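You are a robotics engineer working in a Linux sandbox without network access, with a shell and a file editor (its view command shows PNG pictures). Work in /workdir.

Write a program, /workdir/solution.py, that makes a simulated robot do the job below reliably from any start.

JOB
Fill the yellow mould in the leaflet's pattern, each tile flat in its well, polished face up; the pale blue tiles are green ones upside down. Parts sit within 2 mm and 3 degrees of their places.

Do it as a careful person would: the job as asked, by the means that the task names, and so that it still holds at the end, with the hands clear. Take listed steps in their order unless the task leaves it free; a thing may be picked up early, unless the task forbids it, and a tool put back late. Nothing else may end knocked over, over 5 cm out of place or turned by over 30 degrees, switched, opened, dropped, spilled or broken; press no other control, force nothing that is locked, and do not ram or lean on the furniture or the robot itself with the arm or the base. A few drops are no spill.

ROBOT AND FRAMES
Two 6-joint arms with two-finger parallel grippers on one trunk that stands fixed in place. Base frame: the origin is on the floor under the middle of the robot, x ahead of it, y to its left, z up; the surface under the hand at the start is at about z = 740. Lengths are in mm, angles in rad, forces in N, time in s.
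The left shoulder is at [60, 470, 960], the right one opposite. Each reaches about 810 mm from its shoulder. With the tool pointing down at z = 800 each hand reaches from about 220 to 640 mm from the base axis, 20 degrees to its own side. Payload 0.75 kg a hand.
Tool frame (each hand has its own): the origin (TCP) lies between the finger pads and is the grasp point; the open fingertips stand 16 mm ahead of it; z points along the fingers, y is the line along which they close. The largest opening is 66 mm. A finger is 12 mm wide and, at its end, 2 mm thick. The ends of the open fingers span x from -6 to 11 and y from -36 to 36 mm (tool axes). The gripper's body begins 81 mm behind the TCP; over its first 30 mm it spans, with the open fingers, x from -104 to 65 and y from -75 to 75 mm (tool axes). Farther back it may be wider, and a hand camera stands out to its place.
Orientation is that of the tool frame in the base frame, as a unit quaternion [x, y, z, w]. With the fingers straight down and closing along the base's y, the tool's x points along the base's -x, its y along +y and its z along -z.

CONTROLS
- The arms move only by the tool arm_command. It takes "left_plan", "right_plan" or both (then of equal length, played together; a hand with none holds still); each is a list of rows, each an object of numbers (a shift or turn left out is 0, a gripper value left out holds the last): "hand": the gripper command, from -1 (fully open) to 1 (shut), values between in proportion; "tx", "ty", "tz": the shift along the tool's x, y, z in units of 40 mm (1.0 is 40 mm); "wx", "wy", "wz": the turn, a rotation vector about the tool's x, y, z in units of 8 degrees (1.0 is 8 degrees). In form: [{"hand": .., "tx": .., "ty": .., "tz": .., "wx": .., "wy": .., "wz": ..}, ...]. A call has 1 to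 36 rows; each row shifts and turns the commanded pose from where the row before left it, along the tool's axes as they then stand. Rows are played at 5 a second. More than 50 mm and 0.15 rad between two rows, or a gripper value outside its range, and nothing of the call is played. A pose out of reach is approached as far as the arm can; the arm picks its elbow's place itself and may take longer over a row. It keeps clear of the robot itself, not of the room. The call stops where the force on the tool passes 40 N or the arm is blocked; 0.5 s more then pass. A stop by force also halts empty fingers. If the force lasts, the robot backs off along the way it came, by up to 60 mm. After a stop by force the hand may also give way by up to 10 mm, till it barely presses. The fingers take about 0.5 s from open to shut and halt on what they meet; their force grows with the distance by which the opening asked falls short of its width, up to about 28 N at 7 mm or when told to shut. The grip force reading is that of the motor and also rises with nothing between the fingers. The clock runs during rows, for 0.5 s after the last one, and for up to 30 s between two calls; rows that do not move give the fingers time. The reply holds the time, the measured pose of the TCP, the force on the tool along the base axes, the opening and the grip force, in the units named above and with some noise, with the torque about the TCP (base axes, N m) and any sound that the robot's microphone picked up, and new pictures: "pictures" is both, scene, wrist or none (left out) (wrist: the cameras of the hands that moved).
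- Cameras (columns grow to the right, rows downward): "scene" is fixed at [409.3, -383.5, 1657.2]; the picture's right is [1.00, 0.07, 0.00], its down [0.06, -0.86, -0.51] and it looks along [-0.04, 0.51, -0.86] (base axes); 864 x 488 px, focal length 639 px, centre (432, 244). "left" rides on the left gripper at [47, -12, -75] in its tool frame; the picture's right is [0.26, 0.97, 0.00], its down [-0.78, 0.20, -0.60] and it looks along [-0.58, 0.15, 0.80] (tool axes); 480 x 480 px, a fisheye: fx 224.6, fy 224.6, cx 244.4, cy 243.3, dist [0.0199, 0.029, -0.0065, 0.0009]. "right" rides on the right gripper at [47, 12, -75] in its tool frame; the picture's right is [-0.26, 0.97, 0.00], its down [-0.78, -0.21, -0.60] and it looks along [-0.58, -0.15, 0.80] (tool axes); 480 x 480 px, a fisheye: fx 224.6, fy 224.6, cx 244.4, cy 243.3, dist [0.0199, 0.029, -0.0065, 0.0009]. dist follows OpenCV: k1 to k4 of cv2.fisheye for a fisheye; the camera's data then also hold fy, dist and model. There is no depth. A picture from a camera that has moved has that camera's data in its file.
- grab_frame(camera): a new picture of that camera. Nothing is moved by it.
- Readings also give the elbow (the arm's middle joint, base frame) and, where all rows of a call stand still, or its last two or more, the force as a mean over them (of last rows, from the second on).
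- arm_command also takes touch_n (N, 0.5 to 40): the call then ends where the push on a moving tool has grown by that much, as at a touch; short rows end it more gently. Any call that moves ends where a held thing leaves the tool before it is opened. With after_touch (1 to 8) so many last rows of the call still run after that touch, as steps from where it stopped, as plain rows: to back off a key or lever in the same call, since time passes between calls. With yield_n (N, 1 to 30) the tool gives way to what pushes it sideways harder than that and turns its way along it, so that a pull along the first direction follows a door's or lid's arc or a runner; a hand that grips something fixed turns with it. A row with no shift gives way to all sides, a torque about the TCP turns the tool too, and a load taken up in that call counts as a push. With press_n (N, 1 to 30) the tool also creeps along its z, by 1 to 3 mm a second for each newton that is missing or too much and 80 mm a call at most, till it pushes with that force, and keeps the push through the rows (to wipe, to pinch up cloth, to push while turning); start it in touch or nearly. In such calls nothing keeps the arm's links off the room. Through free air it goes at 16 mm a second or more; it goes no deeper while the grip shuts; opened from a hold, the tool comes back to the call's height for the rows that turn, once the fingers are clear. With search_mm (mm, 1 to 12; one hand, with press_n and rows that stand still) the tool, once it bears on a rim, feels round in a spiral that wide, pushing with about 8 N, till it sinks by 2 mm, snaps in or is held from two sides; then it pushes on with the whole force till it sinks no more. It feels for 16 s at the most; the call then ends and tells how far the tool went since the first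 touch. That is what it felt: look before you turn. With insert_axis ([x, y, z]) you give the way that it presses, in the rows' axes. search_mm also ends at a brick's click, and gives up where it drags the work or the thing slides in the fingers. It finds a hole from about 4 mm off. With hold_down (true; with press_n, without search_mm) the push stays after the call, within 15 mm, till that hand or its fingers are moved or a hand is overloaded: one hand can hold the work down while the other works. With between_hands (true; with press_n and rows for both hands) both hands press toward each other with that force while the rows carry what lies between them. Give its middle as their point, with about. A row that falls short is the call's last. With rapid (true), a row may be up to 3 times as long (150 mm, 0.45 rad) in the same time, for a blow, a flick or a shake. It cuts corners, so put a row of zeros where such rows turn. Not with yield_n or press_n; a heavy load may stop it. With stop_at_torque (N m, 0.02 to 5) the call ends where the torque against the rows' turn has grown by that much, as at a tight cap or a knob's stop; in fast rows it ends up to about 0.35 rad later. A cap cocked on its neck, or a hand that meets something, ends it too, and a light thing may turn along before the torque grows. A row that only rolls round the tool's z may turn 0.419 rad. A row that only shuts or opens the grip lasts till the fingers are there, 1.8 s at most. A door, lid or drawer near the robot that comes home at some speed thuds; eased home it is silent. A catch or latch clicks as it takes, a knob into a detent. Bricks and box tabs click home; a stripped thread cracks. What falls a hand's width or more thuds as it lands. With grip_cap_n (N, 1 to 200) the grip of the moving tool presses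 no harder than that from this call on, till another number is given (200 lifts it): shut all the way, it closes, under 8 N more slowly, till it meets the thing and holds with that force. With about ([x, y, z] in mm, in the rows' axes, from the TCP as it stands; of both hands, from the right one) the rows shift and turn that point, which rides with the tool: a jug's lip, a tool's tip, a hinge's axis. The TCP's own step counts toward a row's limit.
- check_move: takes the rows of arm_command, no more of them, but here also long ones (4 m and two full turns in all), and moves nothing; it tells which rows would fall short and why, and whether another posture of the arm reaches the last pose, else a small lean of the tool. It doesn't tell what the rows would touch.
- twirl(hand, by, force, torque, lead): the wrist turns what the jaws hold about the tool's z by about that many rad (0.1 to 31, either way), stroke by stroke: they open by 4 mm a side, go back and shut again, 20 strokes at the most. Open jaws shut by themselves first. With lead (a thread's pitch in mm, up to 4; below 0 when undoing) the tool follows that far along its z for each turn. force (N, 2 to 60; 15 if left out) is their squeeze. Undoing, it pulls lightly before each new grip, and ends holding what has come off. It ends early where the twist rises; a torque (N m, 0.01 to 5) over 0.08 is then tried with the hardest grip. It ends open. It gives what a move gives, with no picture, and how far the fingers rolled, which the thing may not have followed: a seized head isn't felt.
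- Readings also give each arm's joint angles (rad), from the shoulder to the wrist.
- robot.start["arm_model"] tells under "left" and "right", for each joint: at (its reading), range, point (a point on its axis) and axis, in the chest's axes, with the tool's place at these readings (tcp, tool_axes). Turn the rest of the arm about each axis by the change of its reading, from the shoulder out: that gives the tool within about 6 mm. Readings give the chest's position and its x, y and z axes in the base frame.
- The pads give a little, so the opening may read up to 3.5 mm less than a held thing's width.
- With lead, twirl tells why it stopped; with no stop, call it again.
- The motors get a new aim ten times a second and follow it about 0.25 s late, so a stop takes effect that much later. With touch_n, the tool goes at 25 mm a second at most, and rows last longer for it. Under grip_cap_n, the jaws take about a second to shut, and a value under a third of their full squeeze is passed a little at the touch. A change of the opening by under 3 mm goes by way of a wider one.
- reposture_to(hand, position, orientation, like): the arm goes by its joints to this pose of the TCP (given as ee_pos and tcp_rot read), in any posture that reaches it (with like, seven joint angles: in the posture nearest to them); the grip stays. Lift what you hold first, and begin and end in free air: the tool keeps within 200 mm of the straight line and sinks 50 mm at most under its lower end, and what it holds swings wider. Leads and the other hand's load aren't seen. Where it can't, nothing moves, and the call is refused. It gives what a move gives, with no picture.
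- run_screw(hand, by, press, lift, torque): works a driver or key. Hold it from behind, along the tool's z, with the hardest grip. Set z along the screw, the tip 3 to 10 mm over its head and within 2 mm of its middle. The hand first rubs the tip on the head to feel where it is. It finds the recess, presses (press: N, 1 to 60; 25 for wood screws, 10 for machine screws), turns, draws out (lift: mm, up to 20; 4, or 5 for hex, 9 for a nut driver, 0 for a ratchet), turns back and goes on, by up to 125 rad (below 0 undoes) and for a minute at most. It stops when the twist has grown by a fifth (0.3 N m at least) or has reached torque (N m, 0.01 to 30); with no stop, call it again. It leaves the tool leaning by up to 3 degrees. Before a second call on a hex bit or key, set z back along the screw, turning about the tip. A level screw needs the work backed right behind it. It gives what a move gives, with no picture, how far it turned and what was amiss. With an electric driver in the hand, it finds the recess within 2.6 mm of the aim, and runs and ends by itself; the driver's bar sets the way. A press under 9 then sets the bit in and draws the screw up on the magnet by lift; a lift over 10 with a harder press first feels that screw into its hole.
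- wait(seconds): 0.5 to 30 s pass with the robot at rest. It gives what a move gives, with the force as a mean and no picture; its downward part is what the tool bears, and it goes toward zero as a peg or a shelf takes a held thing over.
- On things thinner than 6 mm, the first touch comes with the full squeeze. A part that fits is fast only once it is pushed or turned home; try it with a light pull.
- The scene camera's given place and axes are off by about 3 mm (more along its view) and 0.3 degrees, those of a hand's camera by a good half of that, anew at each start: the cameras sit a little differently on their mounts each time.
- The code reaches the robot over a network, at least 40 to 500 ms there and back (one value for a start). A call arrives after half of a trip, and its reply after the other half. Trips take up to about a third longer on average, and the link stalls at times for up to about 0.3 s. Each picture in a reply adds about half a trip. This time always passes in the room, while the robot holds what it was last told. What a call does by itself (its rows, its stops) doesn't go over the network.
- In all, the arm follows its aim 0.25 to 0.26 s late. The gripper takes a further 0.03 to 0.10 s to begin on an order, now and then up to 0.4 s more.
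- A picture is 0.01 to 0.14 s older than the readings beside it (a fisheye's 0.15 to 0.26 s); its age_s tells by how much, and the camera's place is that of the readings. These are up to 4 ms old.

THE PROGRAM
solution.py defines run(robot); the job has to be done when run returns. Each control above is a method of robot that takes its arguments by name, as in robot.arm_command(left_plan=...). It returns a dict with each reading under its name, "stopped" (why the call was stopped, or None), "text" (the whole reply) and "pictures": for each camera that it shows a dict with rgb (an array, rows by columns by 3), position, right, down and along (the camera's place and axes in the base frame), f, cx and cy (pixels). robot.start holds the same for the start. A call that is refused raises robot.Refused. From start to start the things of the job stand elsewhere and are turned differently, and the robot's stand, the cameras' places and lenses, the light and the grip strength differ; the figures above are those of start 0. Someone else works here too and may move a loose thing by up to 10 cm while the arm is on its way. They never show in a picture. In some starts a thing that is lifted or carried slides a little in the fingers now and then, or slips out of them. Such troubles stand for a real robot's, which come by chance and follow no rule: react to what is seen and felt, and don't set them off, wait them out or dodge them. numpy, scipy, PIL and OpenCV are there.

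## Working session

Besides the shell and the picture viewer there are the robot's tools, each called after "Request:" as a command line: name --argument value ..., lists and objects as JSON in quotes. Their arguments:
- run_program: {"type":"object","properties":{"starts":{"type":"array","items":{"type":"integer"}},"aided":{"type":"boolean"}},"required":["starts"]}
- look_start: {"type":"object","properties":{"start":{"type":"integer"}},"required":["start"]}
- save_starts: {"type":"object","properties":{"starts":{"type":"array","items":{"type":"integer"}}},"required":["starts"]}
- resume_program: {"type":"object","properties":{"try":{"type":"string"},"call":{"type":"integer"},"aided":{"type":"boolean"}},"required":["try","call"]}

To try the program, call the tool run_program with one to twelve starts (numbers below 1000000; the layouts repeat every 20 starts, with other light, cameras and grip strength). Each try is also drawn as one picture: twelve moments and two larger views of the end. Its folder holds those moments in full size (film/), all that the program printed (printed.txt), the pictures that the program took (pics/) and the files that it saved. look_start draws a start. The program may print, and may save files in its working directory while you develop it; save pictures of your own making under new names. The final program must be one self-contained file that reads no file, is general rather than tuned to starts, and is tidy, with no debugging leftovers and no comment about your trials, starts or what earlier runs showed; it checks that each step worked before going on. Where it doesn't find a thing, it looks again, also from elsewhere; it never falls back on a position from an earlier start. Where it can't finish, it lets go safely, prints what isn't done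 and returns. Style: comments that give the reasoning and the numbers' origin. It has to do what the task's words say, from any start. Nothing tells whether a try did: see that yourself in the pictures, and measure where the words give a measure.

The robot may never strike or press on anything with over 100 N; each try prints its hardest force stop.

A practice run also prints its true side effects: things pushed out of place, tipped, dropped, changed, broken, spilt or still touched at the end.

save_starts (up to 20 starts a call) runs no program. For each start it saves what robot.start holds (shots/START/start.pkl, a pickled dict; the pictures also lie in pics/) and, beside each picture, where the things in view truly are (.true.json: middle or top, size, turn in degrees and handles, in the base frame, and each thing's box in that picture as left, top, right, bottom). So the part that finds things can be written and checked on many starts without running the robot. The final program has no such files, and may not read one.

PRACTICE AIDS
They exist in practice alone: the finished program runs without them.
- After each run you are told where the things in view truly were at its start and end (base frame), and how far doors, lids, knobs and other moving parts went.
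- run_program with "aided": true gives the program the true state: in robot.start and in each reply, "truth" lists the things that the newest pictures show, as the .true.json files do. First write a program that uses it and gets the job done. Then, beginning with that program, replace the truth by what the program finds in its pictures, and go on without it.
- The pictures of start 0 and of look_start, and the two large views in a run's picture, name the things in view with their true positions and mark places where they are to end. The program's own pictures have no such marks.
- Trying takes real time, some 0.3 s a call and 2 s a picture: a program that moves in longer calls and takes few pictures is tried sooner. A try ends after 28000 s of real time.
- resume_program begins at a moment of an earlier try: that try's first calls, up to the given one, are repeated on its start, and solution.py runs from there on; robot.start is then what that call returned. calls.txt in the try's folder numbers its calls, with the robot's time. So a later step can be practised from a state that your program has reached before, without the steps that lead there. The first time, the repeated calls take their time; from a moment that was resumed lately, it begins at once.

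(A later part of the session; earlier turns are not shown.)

View /workdir/v/ends.png

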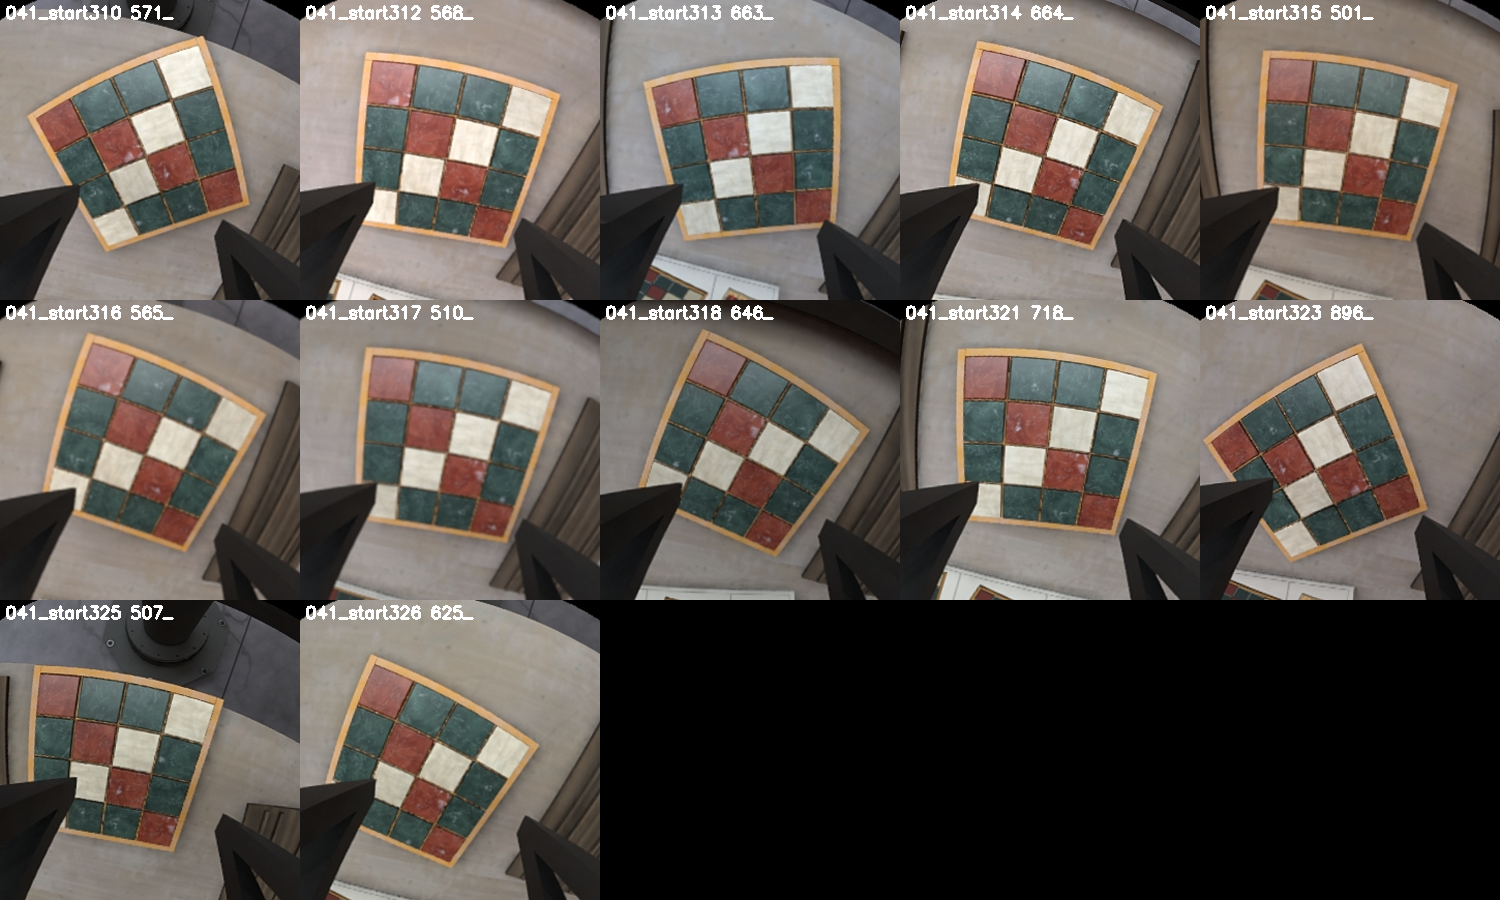

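```bash
cd /workdir; cmp solution.py final_040.py && cmp solution.py runs/041_start326/solution.py && echo same; grep -n -i -E "open\(|imread|imwrite|pickle|truth|\bstart [0-9]|trial|earlier run|debug|harness|todo|np\.save|import " solution.py; python3 -m pyflakes solution.py 2>&1 | head; sed -n 1,565p solution.py
```

```text
same
11:import copy
12:import functools
13:import itertools
14:from collections import Counter
15:from contextlib import suppress
17:import cv2
18:import numpy as np
19:from scipy.ndimage import gaussian_filter1d, maximum_filter1d, minimum_filter1d
20:from scipy.optimize import linear_sum_assignment
21:from scipy.signal import argrelmax
22:from scipy.spatial.transform import Rotation
python3.13: No module named pyflakes
"""Fills the mould with mosaic tiles in the leaflet's pattern.

The fixed camera gives a first map of the mould and the two racks, and the pattern is read off
the leaflet. The arms' readings are millimetres and degrees off, so each grasp and each insertion
is aimed by the hand's own camera, which shows the fingers, the tile and the well in one picture.
A tile that lies upside down is passed to the other hand, which takes it from below. Each step is
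checked; if one fails, the table is looked over again and the work goes on from what is found.

Lengths are in mm and angles in rad. A pose is a 4 x 4 matrix in the base frame.
"""
import copy
import functools
import itertools
from collections import Counter
from contextlib import suppress

import cv2
import numpy as np
from scipy.ndimage import gaussian_filter1d, maximum_filter1d, minimum_filter1d
from scipy.optimize import linear_sum_assignment
from scipy.signal import argrelmax
from scipy.spatial.transform import Rotation

DEG = np.pi / 180
UP = np.array([0.0, 0.0, 1.0])

# Sizes in mm, measured in close hand-camera pictures. Heights are above the floor.
TABLE = 740.0
HALF = {"tile": np.array([24.0, 24.0, 4.0]),
        "mould": np.array([110.0, 110.0, 4.0]),
        "rack": np.array([161.0, 85.5, 3.0])}
PITCH = 51.0                 # from well to well; a well is 49.5 wide
RIM_INSIDE = 101.2           # from the mould's middle to the inside of its rim
RIB_TOP = TABLE + 7.4
WELL_FLOOR = TABLE + 3.0
RAIL_TOP = TABLE + 16.0
BEVEL = 0.5                  # radius of a tile's edges
RACK_ROW = 44.0              # from a rack's middle to each of its two rows of tiles
RAILS = (155.0, 16.0)        # half the length and half the width of the pair of rails under a row
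SLOTS = [(x, y) for x in (-120, -40, 40, 120) for y in (-RACK_ROW, RACK_ROW)]
TIP = np.array([3.3, 0.0, 16.6])   # middle of the fingers' end edges in the tool frame
TIP_HALF = 5.0                     # half the length of that edge


# ---------------------------------------------------------------- geometry

def pose(R, p):
    T = np.eye(4)
    T[:3, :3], T[:3, 3] = R, p
    return T


def shift(x, y, z):
    return pose(np.eye(3), (x, y, z))


def inv(T):
    return pose(T[:3, :3].T, -T[:3, :3].T @ T[:3, 3])


def rot(v):
    return cv2.Rodrigues(np.asarray(v, float))[0]


def rotvec(R):
    return Rotation.from_matrix(R).as_rotvec()


def turn(x, y, z):
    return pose(rot((x, y, z)), np.zeros(3))


def flat(x, y, z, yaw):
    return pose(rot(UP * yaw), (x, y, z))


def apply(T, P):
    return np.asarray(P, float) @ T[:3, :3].T + T[:3, 3]


def yaw_of(T):
    return np.arctan2(T[1, 0], T[0, 0])


def tilt_of(T):
    return np.arccos(np.clip(T[2, 2], -1, 1))


def wrap(angle, period=2 * np.pi):
    return (angle + period / 2) % period - period / 2


def difference(A, B):
    """The shift and the turn (base axes) that take pose B to pose A."""
    return np.r_[A[:3, 3] - B[:3, 3], rotvec(A[:3, :3] @ B[:3, :3].T)]


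def moved(T, d):
    """The inverse of difference: T shifted and turned about its own origin."""
    return pose(rot(d[3:]) @ T[:3, :3], T[:3, 3] + d[:3])


def raised(T, dz):
    return shift(0, 0, dz) @ T


def distance(A, B):
    return np.linalg.norm(A[:2, 3] - B[:2, 3])


def unit(v):
    return v / (np.linalg.norm(v, axis=-1, keepdims=True) + 1e-12)


def orthonormal(columns):
    u, _, vt = np.linalg.svd(np.array(columns, float).T)
    return u @ vt


class Trouble(Exception):
    """Something isn't as expected: the step is given up and the table is looked over again."""


class Thing:
    """A tile, the mould or a rack: a box whose pose T is that of its middle, z up."""

    def __init__(self, colour, T):
        self.colour, self.T = colour, T       # of a tile, the colour of its upper face
        self.kind = colour if colour in HALF else "tile"
        self.half = HALF[self.kind]
        self.level = T[2, 3]                  # height of its middle if it lies flat, else None
        self.filled = {}                      # the mould's wells that hold a tile
        self.doubtful = set()                 # those of them in which it may not lie flat

    def corners(self):
        return apply(self.T, np.array(list(itertools.product((-1, 1), repeat=3))) * self.half)

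    def outside(self, P):
        """How far these points lie beside its outline, seen from above; below 0 within it."""
        local = (np.asarray(P)[..., :2] - self.T[:2, 3]) @ rot(UP * yaw_of(self.T))[:2, :2]
        return (abs(local) - self.half[:2]).max(-1)


# ---------------------------------------------------------------- pictures

# Colours as (mean log brightness, log red/green, log green/blue) relative to the table, which
# takes out each camera's exposure and cast: their mean and spread, measured in pictures.
COLOURS = {"table": ((-0.03, 0.00, 0.00), (0.20, 0.04, 0.04)),
           "mould": ((-0.15, 0.30, 0.62), (0.35, 0.11, 0.24)),
           "red": ((-0.53, 0.54, 0.11), (0.30, 0.17, 0.08)),
           "green": ((-0.58, -0.27, -0.01), (0.35, 0.10, 0.05)),
           "blue": ((0.15, -0.16, -0.18), (0.28, 0.05, 0.05)),
           "cream": ((0.33, -0.02, 0.04), (0.13, 0.035, 0.04)),
           "rack": ((-0.85, 0.10, 0.10), (0.30, 0.06, 0.06)),
           "robot": ((-1.30, -0.04, -0.04), (0.45, 0.07, 0.07)),
           "red glare": ((-0.15, 0.23, -0.01), (0.18, 0.07, 0.05)),
           "green glare": ((-0.12, -0.18, -0.05), (0.18, 0.05, 0.04)),
           "shaded": ((-1.42, -0.15, 0.13), (0.22, 0.06, 0.05))}   # a green face held upright
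SHADOW = 0.75   # the light that is left under the hand, where cream is as dim as the table
LABEL = {name: i for i, name in enumerate(COLOURS)}
# A polished face that mirrors the lamp looks pale, and a green one then nearly blue. So green
# and blue tiles are searched for alike, and a face counts as green once it was seen dark.
GREENISH = ["green", "green glare", "blue"]
LOOKS = {"mould": ["mould"], "rack": ["rack"], "cream": ["cream"], "red": ["red", "red glare"],
         "green": GREENISH, "blue": GREENISH, "shaded": ["shaded", "green"]}
PALE = ["blue", "green glare", "red glare"]
OPPONENT = np.array([[1 / 3, 1 / 3, 1 / 3], [1, -1, 0], [0, 1, -1]])

# A finger in the tool frame, y counted outward from its pad: three straight pieces of its
# outline (end, end, number of points), measured in hand-camera pictures; and a hull around it.
FINGER_LINES = [((7.0, 0.2, 16.6), (0.5, 0.2, 16.6), 6),
                ((-3.2, 0.64, 12.0), (-23.1, 6.06, -43.4), 28),
                ((13.5, 13.8, -9.6), (8.45, 4.5, 14.1), 20)]
FINGER_HULL = np.array([(8.6, 0, 17), (-2, 0, 17), (8.4, 4, 17), (15, 16.5, -16), (22, 27, -30),
                        (26, 34, -48), (30, 40, -72), (-34, 8, -72), (26, 8, -72)], float)
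IMAGE_CIRCLE = 262   # px; beyond it a hand camera's picture is dim or black
BODY_ROW = 435       # the gripper's body fills a hand camera's picture below this row

# Kinds of edge: any change, a bright line, the end of the yellow, the end of a face's own colour.
STEP, RIDGE, RIM, SEAM = range(4)


class Picture:
    def __init__(self, data):
        self.rgb = data["rgb"].astype(np.float32)
        self.focal = np.array([data["f"], data.get("fy", data["f"])])
        self.centre = np.array([data["cx"], data["cy"]])
        self.dist = data["dist"] if data.get("model") == "fisheye" else None
        self.T = pose(orthonormal([data["right"], data["down"], data["along"]]), data["position"])
        self.table = np.array([147.0, 138.0, 132.0])   # the table's colour in this camera
        self.usable = np.ones(self.rgb.shape[:2], np.float32)
        self.smooth = cv2.GaussianBlur(self.rgb, (0, 0), 0.7)

    def project(self, P):
        """Pixels of points given in the camera's own frame."""
        if self.dist is None:
            return P[..., :2] / np.maximum(P[..., 2:], 1e-6) * self.focal + self.centre
        r = np.hypot(P[..., 0], P[..., 1]) + 1e-9
        angle = np.minimum(np.arctan2(r, P[..., 2]), 1.6)
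        bent = angle * np.polyval([*self.dist[::-1], 1], angle ** 2)
        return P[..., :2] * (bent / r)[..., None] * self.focal + self.centre

    def pixels(self, P):
        """Pixels of points given in the frame that the camera's pose T is given in."""
        return self.project(apply(inv(self.T), P))

    def sample(self, image, uv):
        grid = uv.astype(np.float32).reshape(len(uv), -1, 2)
        out = cv2.remap(image, grid[..., 0], grid[..., 1], cv2.INTER_LINEAR)
        return out.reshape(uv.shape[:-1] + image.shape[2:])

    def hide_gripper(self, mount, opening):
        rows, cols = np.indices(self.usable.shape)
        mask = np.hypot(cols - self.centre[0], rows - self.centre[1]) < IMAGE_CIRCLE
        mask = (mask & (rows < BODY_ROW)).astype(np.uint8)
        ends = np.array(list(itertools.combinations(FINGER_HULL, 2)))
        steps = np.linspace(0, 1, 24)[:, None, None]
        finger = ends[:, 0] * steps + ends[:, 1] * (1 - steps) + (0, opening / 2, 0)
        for side in (-1, 1):
            uv = self.project(apply(inv(mount), finger.reshape(-1, 3) * (1, side, 1)))
            cv2.fillConvexPoly(mask, cv2.convexHull(np.round(uv).astype(np.int32)), 0)
        self.usable = cv2.erode(mask, np.ones((5, 5)), borderValue=0).astype(np.float32)

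    def hide(self, thing):
        corners = thing.corners()
        edges = np.vstack([np.linspace(a, b, 6) for a, b in itertools.combinations(corners, 2)])
        hull = cv2.convexHull(np.round(self.pixels(edges)).astype(np.int32))
        cv2.fillConvexPoly(self.usable, hull, 0)
        cv2.polylines(self.usable, [hull], True, 0, 5)

    def balance(self):
        """Learns the table's colour from the bright, greyish spots in the middle of its top."""
        patch = np.broadcast_arrays(np.arange(330, 660, 6), np.arange(-330, 560, 6)[:, None], TABLE)
        rgb = self.sample(self.rgb, self.pixels(np.stack(patch, axis=-1))).reshape(-1, 3)
        level = rgb.mean(1)
        greyish = (level > 70) & (np.ptp(rgb, axis=1) < 0.4 * level)
        if greyish.sum() > 30:
            self.table = np.median(rgb[greyish], axis=0)

    def shade(self, rgb):
        return np.log((rgb + 4) / (self.table + 4)) @ OPPONENT.T

    def labels(self, P):
        """The colour class at these points; -1 where the picture doesn't show them."""
        uv = self.pixels(P)
        shade = self.shade(self.sample(self.smooth, uv))
        cost = [(((shade - mean) / spread) ** 2).sum(-1) + 2 * np.log(spread).sum()
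                for mean, spread in COLOURS.values()]
        return np.where(self.sample(self.usable, uv) > 0.99, np.argmin(cost, axis=0), -1)

    def edge_strength(self, uv, normal, kind, reach):
        """Offsets along each normal, up to reach px, and how clear an edge lies at each."""
        s = np.arange(-reach.max() - 3.5, reach.max() + 3.51, 0.5)
        line = uv[:, None] + normal[:, None] * s[:, None]
        along = normal[:, None, ::-1] * (1, -1)
        rgb = np.mean([self.sample(self.rgb, line + along * a) for a in (-1.5, -0.5, 0.5, 1.5)], 0)
        rgb = rgb / (rgb.mean(1, keepdims=True) + 15)
        # Hue counts more than brightness: shadows and sheen change only the latter.
        slope = gaussian_filter1d(rgb @ OPPONENT.T, 1.7, axis=1, order=1) * (2, 3, 3)
        step = np.linalg.norm(slope, axis=2)
        # A rib's top is paler than what lies on both sides of it, unlike the fringe of its shadow.
        blue = gaussian_filter1d(rgb[..., 2], 1, axis=1)
        flank = minimum_filter1d(blue, 5, axis=1)
        pale = blue - np.maximum(np.roll(flank, 5, axis=1), np.roll(flank, -5, axis=1))
        ridge = -8 * gaussian_filter1d(rgb.mean(2), 2.0, axis=1, order=2)
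        ridge *= maximum_filter1d(pale, 3, axis=1) > 0.055
        # The normals point inward, so a line ends on the face whose edge it is to find.
        unlike = (rgb - rgb[:, -4:].mean(1, keepdims=True)) @ OPPONENT.T * (2, 3, 3)
        seam = np.maximum(-(slope * unit(unlike)).sum(2), 0)
        rim = step * (slope[..., 2] > 0)
        strength = np.choose(kind[:, None].astype(int), [step, ridge, rim, seam])
        strength *= self.sample(self.usable, line) > 0.99
        return s[6:-6], strength[:, 6:-6]

    def find_edges(self, uv, normal, kind, reach):
        """Offset of the best edge near each point, and a weight for it (0: none there)."""
        reach = reach + 2.0 * (kind[:, None] == SEAM)      # a seated tile has some play
        s, strength = self.edge_strength(uv, normal, kind, reach)
        left, mid, right = strength[:, :-2], strength[:, 1:-1], strength[:, 2:]
        peak = (mid > left) & (mid >= right) & (left > 0) & (right > 0)
        peak &= abs(s[1:-1]) < reach + 0.2
        nearness = np.exp(-0.7 * (s[1:-1] / reach) ** 2)
        best = np.argmax(peak * np.tanh(np.abs(mid) / 0.12) * nearness, axis=1)
        left, mid, right, peak = (a[np.arange(len(uv)), best] for a in (left, mid, right, peak))
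        offset = s[1:-1][best] + 0.25 * (left - right) / np.minimum(left - 2 * mid + right, -1e-9)
        return offset, peak * np.clip((mid - 0.02) / 0.06, 0, 1)


def among(labels, names):
    return np.isin(labels, [LABEL[name] for name in names])


def face_share(pic, tile, names):
    """The share of the tile's visible upper face that has one of these colours."""
    grid = np.linspace(-19, 19, 9)
    labels = pic.labels(apply(tile.T, np.stack(np.broadcast_arrays(grid, grid[:, None], 4.0), -1)))
    return among(labels, names).sum() / max((labels >= 0).sum(), 20)


def sides_in_place(pic, T):
    """For each side of a tile at T: 1 if its edge is seen there, 0 if not, nan if it can't be told.

    A well allows 0.75 mm either way. An edge that rests on a rib stands out and is raised; seen
    from across the tile, both make it appear farther out, by 2 mm at least.
    """
    across, eye = np.arange(-6, 5.5, 0.2), apply(inv(T), pic.T[:3, 3])
    verdict = np.full((4, 2), np.nan)
    for side, end in itertools.product(range(4), (0, 1)):
        along = np.linspace(10, 21, 16)[:, None] * (2 * end - 1)
        S = turn(0, 0, side * np.pi / 2)
        uv = pic.pixels(apply(T @ S, np.stack(np.broadcast_arrays(24 + across, along, 3.8), -1)))
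        if eye @ S[:3, 0] < 26 and pic.sample(pic.usable, uv)[:, across < 3].min() > 0.99:
            rgb = np.median(pic.sample(pic.rgb, uv), axis=0)      # the median drops the veins
            rgb = rgb / (rgb[:10].mean() + 15) @ OPPONENT.T
            step = np.linalg.norm(gaussian_filter1d(rgb, 2, axis=0, order=1) * (5, 10, 10), axis=1)
            peaks = argrelmax(step)[0]
            # True edges reach 0.2 or more, the marbling 0.06.
            verdict[side, end] = np.any((abs(across[peaks] + 0.2) < 1.5) & (step[peaks] > 0.12))
    return np.fmin(*verdict.T)


def outline(thing, eye, pale=False):
    """Rows of (point, direction, kind, weight, side, line) on the edges seen from eye.

    All is in the thing's frame. Sides 4 and 5 are the mould's ribs, 6 and 7 its seated tiles.
    """
    rows = []
    empty = np.array([[(i, j) not in thing.filled for j in range(4)] for i in range(4)])

    def add(across, along, height, kind=STEP, weight=1.0, middle=0):
        P = np.c_[np.full_like(along, across), along, np.full_like(along, height)] @ R.T + middle
        group = {RIDGE: 4 + side, SEAM: 6 + side % 2}.get(kind, side)
        line = len(rows) if kind == SEAM else side
        rows.append(np.c_[P, np.tile([*R[:, 1], kind, weight, group, line], (len(P), 1))])

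    def spaced(half, gap):
        return np.linspace(-half, half, int(2 * half / gap) + 1)

    def in_empty_well(across, along):
        cells = (np.c_[np.full_like(along, across), along] @ R[:2, :2].T // PITCH + 2).astype(int)
        return empty[cells[:, 0], cells[:, 1]]

    for side in range(4):
        R = rot(UP * side * np.pi / 2)
        out, _, above = eye @ R
        a, b, h = thing.half[side % 2], thing.half[1 - side % 2], thing.half[2]
        gap, bevel = (2.0, BEVEL) if thing.kind == "tile" else (3.0, 0.0)
        # A side that faces the eye shows its lower edge, and its upper one as a crease; a pale
        # face stands out better than its dark sides.
        lower = out > a and not pale
        height = -h + bevel if lower else h - bevel
        ray = unit(np.array([a - out, height - above]))
        add(a - bevel - bevel * ray[1], spaced(b - 3, gap), height + bevel * ray[0],
            RIM if thing.kind == "mould" else STEP)
        if lower and (out - a) > 0.12 * above and thing.kind != "rack":
            add(a - bevel / 3, spaced(b - 3, 2 * gap), h - bevel / 3, weight=0.4)
        if thing.kind == "mould":
            along = spaced(97, 4)
            if out < RIM_INSIDE - 15:
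                add(RIM_INSIDE, along[in_empty_well(90, along)], h)
            along = along[abs(wrap(along, PITCH)) > 4]      # not where the ribs cross
            for rib in (-PITCH, 0, PITCH) if side < 2 else ():
                shows = in_empty_well(rib - 9, along) | in_empty_well(rib + 9, along)
                add(rib, along[shows], RIB_TOP - TABLE - h, RIDGE)
            for middle in map(well_middle, set(thing.filled) - thing.doubtful):
                if out - middle @ R[:, 0] < 20:
                    add(24 - BEVEL / 3, spaced(18, 6), 4 - BEVEL / 3, SEAM, middle=middle)
    return np.vstack(rows)


def hidden(P, eye, tiles):
    """Which of these points lie behind a tile at one of these poses, or closely beside it."""
    out = np.zeros(len(P), bool)
    half = HALF["tile"] + (0.9, 0.9, 0)
    for T in tiles:
        start = apply(inv(T), eye)
        ray = apply(inv(T), P) - start + 1e-9
        a, b = (-half - start) / ray, (half - start) / ray
        enter, leave = np.minimum(a, b).max(1), np.maximum(a, b).min(1)
        out |= (enter < leave) & (enter < 1) & (leave > 0)
    return out


def edge_terms(pic, P, D, kind, reach):
    """For points P on edges along D: px per mm of shift, the px to the edge seen, its weight."""
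    uv = pic.pixels(P)
    normal = unit((pic.pixels(P + 0.1 * D) - uv)[:, ::-1] * (1, -1))
    slope = np.stack([((pic.pixels(P + 0.1 * e) - uv) * normal).sum(1) * 10 for e in np.eye(3)], 1)
    offset, weight = pic.find_edges(uv, normal, kind, reach)
    return slope, offset, weight


def fit(pic, thing, doubt, tiles, reaches=(6, 4, 2.5, 1.5, 1.5)):
    """Moves the thing until its edges lie on those in the picture, searching reaches px far.

    doubt gives how far its x, y, z and the turns about them may be off; tiles may hide edges.
    Returns, for each side of the outline, the share of its visible points that were found
    within 0.8 px (nan for sides out of sight).
    """
    eye, before, spread = pic.T[:3, 3], thing.T, np.asarray(doubt) + 1e-6
    pale = thing.kind == "tile" and face_share(pic, thing, PALE) > 0.5
    for reach in reaches:
        local_eye = apply(inv(thing.T), eye)
        rows = outline(thing, local_eye, pale)
        P, seam = apply(thing.T, rows[:, :3]), rows[:, 6] == SEAM
        seen = pic.sample(pic.usable, pic.pixels(P)[:, None])[:, 0] > 0.99
        seen &= ~hidden(P, eye, tiles)
        seen &= seam | ~hidden(P, eye, [placed(thing, well) for well in thing.filled])
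        if thing.kind == "mould":      # far off and at under 30 degrees, its rim is a mere line
            seen &= np.linalg.norm(eye - P, axis=1) < np.maximum(2 * (eye - P)[:, 2], 150)
        if seen.sum() < 12:
            return np.full(8, np.nan)
        P, seam, D = P[seen], seam[seen], rows[seen, 3:6] @ thing.T[:3, :3].T
        kind, worth, side, line = rows[seen, 6:].T
        slope, offset, weight = edge_terms(pic, P, D, kind, reach)
        # Each edge of a tile may be a little off as a whole: that of a seated one by its play.
        # A side that faces the eye has several edges close together, so it has little say until
        # the others have placed the tile.
        slack = 0.5 * seam * (slope * np.cross(D, UP)).sum(1)
        if thing.kind == "tile":
            facing = local_eye[[0, 1, 0, 1]] * (1, 1, -1, -1) > 24
            slack = np.where(facing & (reach > 2), 0.6 * reach, 0.3)[side.astype(int)]
        J = np.c_[np.c_[slope, np.cross(P - thing.T[:3, 3], slope)] * spread,
                  slack[:, None] * (line[:, None] == np.unique(line))]
        strayed = np.r_[difference(thing.T, before) / spread, np.zeros(J.shape[1] - 6)]
        step = robust_step(J, offset, weight * worth, strayed, reach)
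        thing.T = moved(thing.T, step[:6] * spread)
    found = (weight > 0) & (abs(offset - J @ step) < 0.8)
    # A side counts by the clearer of its two edges.
    edges = [[(side == k) & (worth == w) for w in (1, 0.4)] for k in range(8)]
    return np.array([max([found[edge].mean() for edge in pair if edge.sum() >= 5], default=np.nan)
                     for pair in edges])


def well_middle(well):
    """Where a tile in this well lies in the mould's frame; wells count along its x and y."""
    return np.r_[(np.array(well) - 1.5) * PITCH, WELL_FLOOR - TABLE]


def placed(mould, well):
    return mould.T @ shift(*well_middle(well))


def wrong_wells(pic, mould, tiles):
    """The wells, and like squares around the mould, that don't show the colour that they should."""
    grid, wrong = np.c_[np.argwhere(np.ones((5, 5))) * 8 - 16, np.zeros(25)], []
    seated = [placed(mould, well) for well in mould.filled]
    for well in set(itertools.product(range(-1, 5), repeat=2)) - mould.doubtful:
        inside, tile = min(well) >= 0 and max(well) < 4, mould.filled.get(well)
        P = apply(placed(mould, well), grid + (0, 0, 4 if tile else -4))
        behind = hidden(P, pic.T[:3, 3], tiles + seated * (not tile))
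        labels = np.where(behind, -1, pic.labels(P[None])[0])
        if tile:      # in the shade or in the lamp's glare, only the strong colours are sure
            odd = among(labels, {"mould", "red", "green"} - {tile.colour})
        else:
            odd = among(labels, set(COLOURS) - {"mould", "robot"} if inside else ["mould"])
        if odd.sum() > max(0.8 * (labels >= 0).sum(), 6):
            wrong.append(well)
    return wrong


def robust_step(J, offset, weight, strayed, reach):
    """Least squares with a unit prior, in which ever smaller misfits count as outliers."""
    step = np.zeros(J.shape[1])
    for scale in reach * np.array([1, 0.6, 0.4, 0.3, 0.25, 0.25]):
        w = weight / (1 + ((offset - J @ step) / scale) ** 2) ** 2 / max(scale, 0.6) ** 2
        step = np.linalg.solve(J.T @ (J * w[:, None]) + np.eye(len(step)),
                               J.T @ (w * offset) - strayed)
    return step


def fit_mount(pic, mount, opening):
    """The camera's true pose on the gripper, from the fingers' outline; and the share found.

    An edge of something behind a finger can catch the fit, so it begins from several guesses.
    """
    P = np.vstack([np.linspace(a, b, n) for a, b, n in FINGER_LINES]) + (0, opening / 2, 0)
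    D = np.vstack([np.tile(unit(np.subtract(b, a)), (n, 1)) for a, b, n in FINGER_LINES])
    P, D = np.vstack([P, P * (1, -1, 1)]), np.vstack([D, D * (1, -1, 1)])
    spread = np.array([1.5, 1.5, 2.0] + [0.17 * DEG] * 3)   # as the robot's description gives it
    fits = []
    for guess in [(0, 0, 0), *itertools.product((-3, 3), repeat=3)]:
        pic.T = shift(*guess) @ mount
        for reach in (14, 9, 5, 3, 2, 1.5):
            slope, offset, weight = edge_terms(pic, P, D, np.full(len(P), STEP), reach)
            J = -np.c_[slope, np.cross(P - pic.T[:3, 3], slope)] * spread
            step = robust_step(J, offset, weight * 4, difference(pic.T, mount) / spread, reach)
            pic.T = moved(pic.T, step * spread)
        fits.append((pic.T, np.mean((weight > 0) & (abs(offset) < 0.8))))
    return max(fits, key=lambda found: found[1])


def find(pic, colour, around, reach, least):
    """Poses of things of this colour within reach of the pose around, and in its plane.

    The picture is laid flat on the things' top and matched with their shape in every turn.
    Returns (score, pose), the best first; a perfect match scores 1.
    """
    kind = colour if colour in HALF else "tile"
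    a, b, top = HALF[kind]
    cell, ring = (2.0, 9.0) if kind == "tile" else (3.0, 14.0)
    n = int((np.hypot(a, b) + ring) / cell) + 1
    counts = (np.broadcast_to(reach, 2) // cell).astype(int) + n
    x, y = (cell * np.arange(-m, m + 1) for m in counts)
    labels = pic.labels(apply(around, np.stack(np.broadcast_arrays(x, y[:, None], top), axis=-1)))
    own = among(labels, LOOKS[colour])
    unseen = (labels < 0) | (labels == LABEL["robot"]) & (colour != "shaded")
    # A large thing has to stand on the table; what lies around a tile is merely not tile.
    other = ~own & ~unseen if kind == "tile" else among(labels, ("table", "cream"))
    inside = np.where(unseen, 0.25, np.where(own, 1, -0.5)).astype(np.float32)
    outside = np.where(unseen, 0.4, np.where(other, 1, -1.0 * own)).astype(np.float32)
    gx, gy = np.meshgrid(*[cell * np.arange(-n, n + 1)] * 2)
    yaws = np.arange(-90, 90, 2) if a != b else np.arange(-45, 45, 5 if kind == "tile" else 2)
    scores = []
    for yaw in yaws * DEG:
        u, v = gx * np.cos(yaw) + gy * np.sin(yaw), gy * np.cos(yaw) - gx * np.sin(yaw)
        out = np.maximum(abs(u) - a, abs(v) - b)
        body = (out < -1) & ((out > -10) | (kind == "tile"))
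        beside = (out > 2) & (out < ring)
        scores.append(sum(cv2.matchTemplate(image, (part / part.sum()).astype(np.float32),
                                            cv2.TM_CCORR) * share
                          for image, part, share in ((inside, body, 0.6), (outside, beside, 0.4))))
    best, which = np.max(scores, axis=0), np.argmax(scores, axis=0)
    found = []
    while best.max() > least:
        row, col = np.unravel_index(best.argmax(), best.shape)
        spot = flat(x[col + n], y[row + n], 0, yaws[which[row, col]] * DEG)
        found.append((float(best[row, col]), around @ spot))
        cv2.circle(best, (int(col), int(row)), int(1.5 * a / cell), -1, -1)
    return found


# The leaflet leans back behind the work; laid flat on this plane, it appears about upright.
LEAFLET = shift(740, 0, TABLE) @ turn(0, -55 * DEG, 0)
# Its printed tiles, measured like the colours above, but relative to the paper.
INKS = {"red": (-1.14, 0.57, 0.03), "green": (-1.30, -0.19, 0.01), "cream": (-0.30, 0.04, 0.14)}


def read_leaflet(pic):
    """The pattern of each finished mosaic drawn on the leaflet, row by row from the far left."""
    up, left = np.broadcast_arrays(np.arange(450, -100, -1.5)[:, None], np.arange(600, -400, -1.5))
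    sheet = pic.sample(pic.rgb, pic.pixels(apply(LEAFLET, np.stack([up, left, 0 * up], axis=-1))))
    paper = cv2.blur(cv2.dilate(cv2.blur(sheet, (5, 5)), np.ones((61, 61))), (31, 31))
    ink = (sheet[..., 2] < 0.6 * paper[..., 2]).astype(np.uint8)
    for hole in cv2.findContours(ink, cv2.RETR_LIST, cv2.CHAIN_APPROX_SIMPLE)[0]:
        if cv2.contourArea(hole) < 900:
            cv2.fillPoly(ink, [hole], 1)
    ink = cv2.morphologyEx(ink, cv2.MORPH_OPEN, np.ones((7, 7)))   # takes off lines and letters
    cells = ((np.argwhere(np.ones((4, 4)))[:, ::-1] - 1.5) * PITCH)[:, None]
    cells = cells + 10 * (np.argwhere(np.ones((3, 3))) - 1)
    square = np.float32([(-1, -1), (1, -1), (1, 1), (-1, 1)]) * np.float32(HALF["mould"][0])
    patterns = []
    for blob in cv2.findContours(ink, cv2.RETR_LIST, cv2.CHAIN_APPROX_NONE)[0]:
        points = blob[:, 0].astype(np.float32)
        quad = points[np.argmax(points @ square.T, axis=0)]
        if not 900 < 0.9 * cv2.contourArea(blob) < cv2.contourArea(quad) < 20000:
            continue
        uv = cv2.perspectiveTransform(cells, cv2.getPerspectiveTransform(square, quad))
        shade = np.log((pic.sample(sheet, uv) + 4) / (pic.sample(paper, uv) + 4)) @ OPPONENT.T
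        misfit = np.linalg.norm((shade[:, :, None] - list(INKS.values())) * (2, 4, 6), axis=-1)
        misfit = np.sort(misfit, axis=1)[:, 6]       # most of a cell has to have the colour
        if misfit.min(1).max() < 1 and np.ptp(misfit.argmin(1)) > 0:   # one colour alone: a brick
            patterns.append(tuple(list(INKS)[i] for i in misfit.argmin(1)))
    return patterns
```

```bash
cd /workdir; sed -n 565,1200p solution.py | grep -n -E '#|"""' | cut -c1-120
```

```text
3:# ---------------------------------------------------------------- arms
5:# Link lengths from the arm model. Its third joint is fixed; the others are waist, shoulder,
6:# elbow, forearm roll, wrist pitch and wrist roll.
10:DOWN = np.diag([-1.0, 1.0, -1.0, 1.0])   # fingers down, closing along y
13:# Measured as command minus reading: friction keeps a joint this far behind, whichever way it runs.
15:MAX_BIAS = np.array([14.0] * 3 + [0.04] * 3)   # twice what that and the droop leave unexplained
16:SAG = np.array([1.5] * 3 + [0.5 * DEG] * 3)    # how much the true pose strays from place to place
18:MAX_STRETCH = 594.0   # leaves 12 mm of the straight arm's length for corrections
19:JOINT_ROOM = np.array([0.15, 0.04, 0.15, 0.15, 0.15, 0.15])   # to the ends of their ranges
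20:# The gripper's body and the outside of its open fingers in the tool frame, from the robot's
21:# description; and its own platform in front of the table, measured in pictures. The robot bends
22:# any move that would bring them together.
35:    """The gripper's command, which runs from -1 at 66.2 mm to 1 when shut."""
40:    """One arm with its camera. Poses are true ones: the reading plus what pictures have shown."""
50:        self.held = self.grasp = None      # the tile in the fingers, and its pose in the tool frame
53:        self.bias = None                   # the shift and turn that the command lately had to add
54:        self.aim = None                    # the command: six joint angles and such a bias
64:        """Finds the camera's pose on the gripper, until a picture has shown it beyond doubt."""
65:        if self.mount_share < 0.9 and self.opening > 55:      # a true fit finds 0.93 or more
79:        """Whether a tile is between the pads, which give by up to 3.5 mm."""
83:        """The tool's pose at these joint angles, and its change with each of them."""
94:        """Distance from the shoulder to the wrist; 606 mm is the straight arm."""
98:        """T moved toward the shoulder as far as it takes to keep this margin of reach."""
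104:        """The joint angles for a pose, with the wrist bent one way and the other."""
122:        """How far each joint is from the nearer end of its range."""
125:    # The true pose differs from the reading by offsets in the joints and in the tool's mounting,
126:    # and by some sag. A Gaussian process over the fixes that pictures gave predicts it.
138:        """Takes in a true pose of the tool, whose six parts are known to within noise."""
149:        self.latest = self.q, offset - self.offset(self.q)   # near this fix, it holds exactly
163:        """The joint readings at which the tool truly has this pose."""
169:        """Takes the command through these aims, in rows under the 50 mm and 0.15 rad allowed."""
192:        """After a move that the robot cut short or bent, the arm hangs from its new command."""
198:        """What the command has to add for the arm's weight: measured per mm of level reach."""
204:        """Takes the joints along a path, commanding ahead of it by their friction and droop."""
206:        ways = np.sign(runs) * (abs(runs) > 0.0012)      # a joint that is there isn't driven on
215:        """A short, straight move."""
219:        """Steps to T until it is within so many mm along these three axes, and so many degrees."""
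221:            for stop in (self.pose, T):      # over what lies between, not through it
235:        """Whether the arm gets from where it is to this near pose, if only just."""
240:        """The joint angles that give this true pose with room to spare, or None."""
245:        roomy = np.all(self.room(q) > JOINT_ROOM) and q[4] > 0.25   # a straight wrist swings wildly
250:        """A measure of how awkward these poses are; infinite if one is out of reach."""
254:        # Low over the table the shoulder's range ends the reach: 0.1 rad of it are worth 20 mm,
255:        # by which a thing may turn out to lie off its place on the map.
260:        """Up to the height, across in a straight line while the joints turn evenly, and down."""
271:            for _ in range(4):      # waist, shoulder and elbow bring the tool onto the line
280:            if np.any(abs(self.short_of(goal)) > 1.3 * MAX_BIAS):     # the robot has bent the move
292:# ---------------------------------------------------------------- what lies on the table
294:WORK_MIDDLE, WORK_REACH = (450.0, 100.0), (270.0, 600.0)   # the part of the table that is searched
295:VIEW_HEIGHT = 950.0     # from here a hand camera shows a whole rack between the open fingers
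296:CARRY_HEIGHT = 808.0    # a carried tile clears those on the racks by 20 mm
297:UPRIGHT = TABLE + 24    # the middle of a tile that stands on an edge
298:STRAY = 170.0           # no tile gets farther than this from the racks and the mould
299:WELLS = [(i, j) for i in (3, 2, 1, 0) for j in range(4)]   # the leaflet's order: far row first
303:    """How far the six parts of a pose may be off; given in mm and degrees."""
308:    """One number for a fit: 1 if all edges were found, 0 if too few of them are in sight."""
313:    worst = found[int(len(found) > 4)]     # of many edges, one may be unclear
318:    """The quality of a fit, allowing for what pictures of this kind of thing show badly."""
320:    if thing.colour == "shaded":   # behind one side stands the other, equally dark hand
324:    if thing.kind == "mould":      # a blurred picture doesn't show the ribs' tops
327:        # Its edges also fit a whole well off. A dropped tile may explain one odd well.
333:    """Which of these points are over one of the rack's two pairs of rails, or this near to it."""
339:    """Of tiles found with a score, maybe in several pictures, the best find for each."""
348:    """A pale face may be the lamp's glare: it gets the colour that it shows in good light."""
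355:    """The two arms and the map of the table, which every picture brings up to date."""
361:        self.charted = []     # things whose place the fixed camera gave, and that still lie there
362:        self.x_range = None   # of the racks and the mould: so far, the table is free to use
372:        """Draws a hand back to its own side, where the other arm can't meet it."""
378:        """Takes one hand to a pose over the table, with the other one out of its way."""
384:        """Looks down on this spot, or toward it from as near as the arm gets."""
399:        """Finds the thing in the picture, up to reach mm from where it was. Returns the quality.
402:        """
406:            # Where the two hands meet, their readings disagree by up to 25 mm, also in depth.
425:            if best[0] > (0.85 if thing.colour == "shaded" else 0.6):   # its depth is in doubt
433:        """Measures the thing, and the tile in the hand, with the hand's camera.
436:        """
446:            # Someone may have moved it by 10 cm; that far off, a tile could be another one.
447:            # Just where it was expected, three of four edges will do.
454:            # The hand is at most 25 mm off its reading; a greater gap means the thing was moved.
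465:        """Measures how the tile sits in the fingers, where it may have slid."""
470:        # What lies behind the tile changes and can mislead, so the grasp stands while it fits.
481:        """Looks for those of the mould and the racks that haven't been found yet."""
498:        """Finds the mould and the racks; with the hands' cameras if the fixed one fails to."""
512:        """The colour for each well, once two drawings or two views of the leaflet agree."""
514:        places = places + (0, self.mould.T[1, 3])      # it stands somewhere behind the mould
527:        """The height of the middle of a tile that lies flat here, or None if it can't lie flat."""
540:        """Whether a find is really a seated tile of its colour; if unclear, parts of several."""
549:        """The tiles outside the wells that this picture shows around a spot, with scores."""
555:        # Where shaded cream is looked for, patches of well-lit table match as well, by up to 0.8.
558:            rest = copy.copy(pic)      # seated tiles of this colour would mask one lying on them
571:                # On a rack nothing else has a tile's colour; elsewhere the edges have to agree.
578:        """Likewise, the tiles that stand on an edge, as one that falls upright may.
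582:        """
594:            area = 4 * stats[:, cv2.CC_STAT_AREA]      # that of a face is 2300 mm2
596:            # Nearer by is the table's edge, and farther off the leaflet.
603:            score = self.match(pic, tile, doubts(4, 4, 4, 10))     # a lying tile gets up to 0.7
610:        """Looks the table over from above, from more places as long as tiles are missing.
613:        """
628:            # What lies on the mould can be told from what lies in it only from straight above.
```

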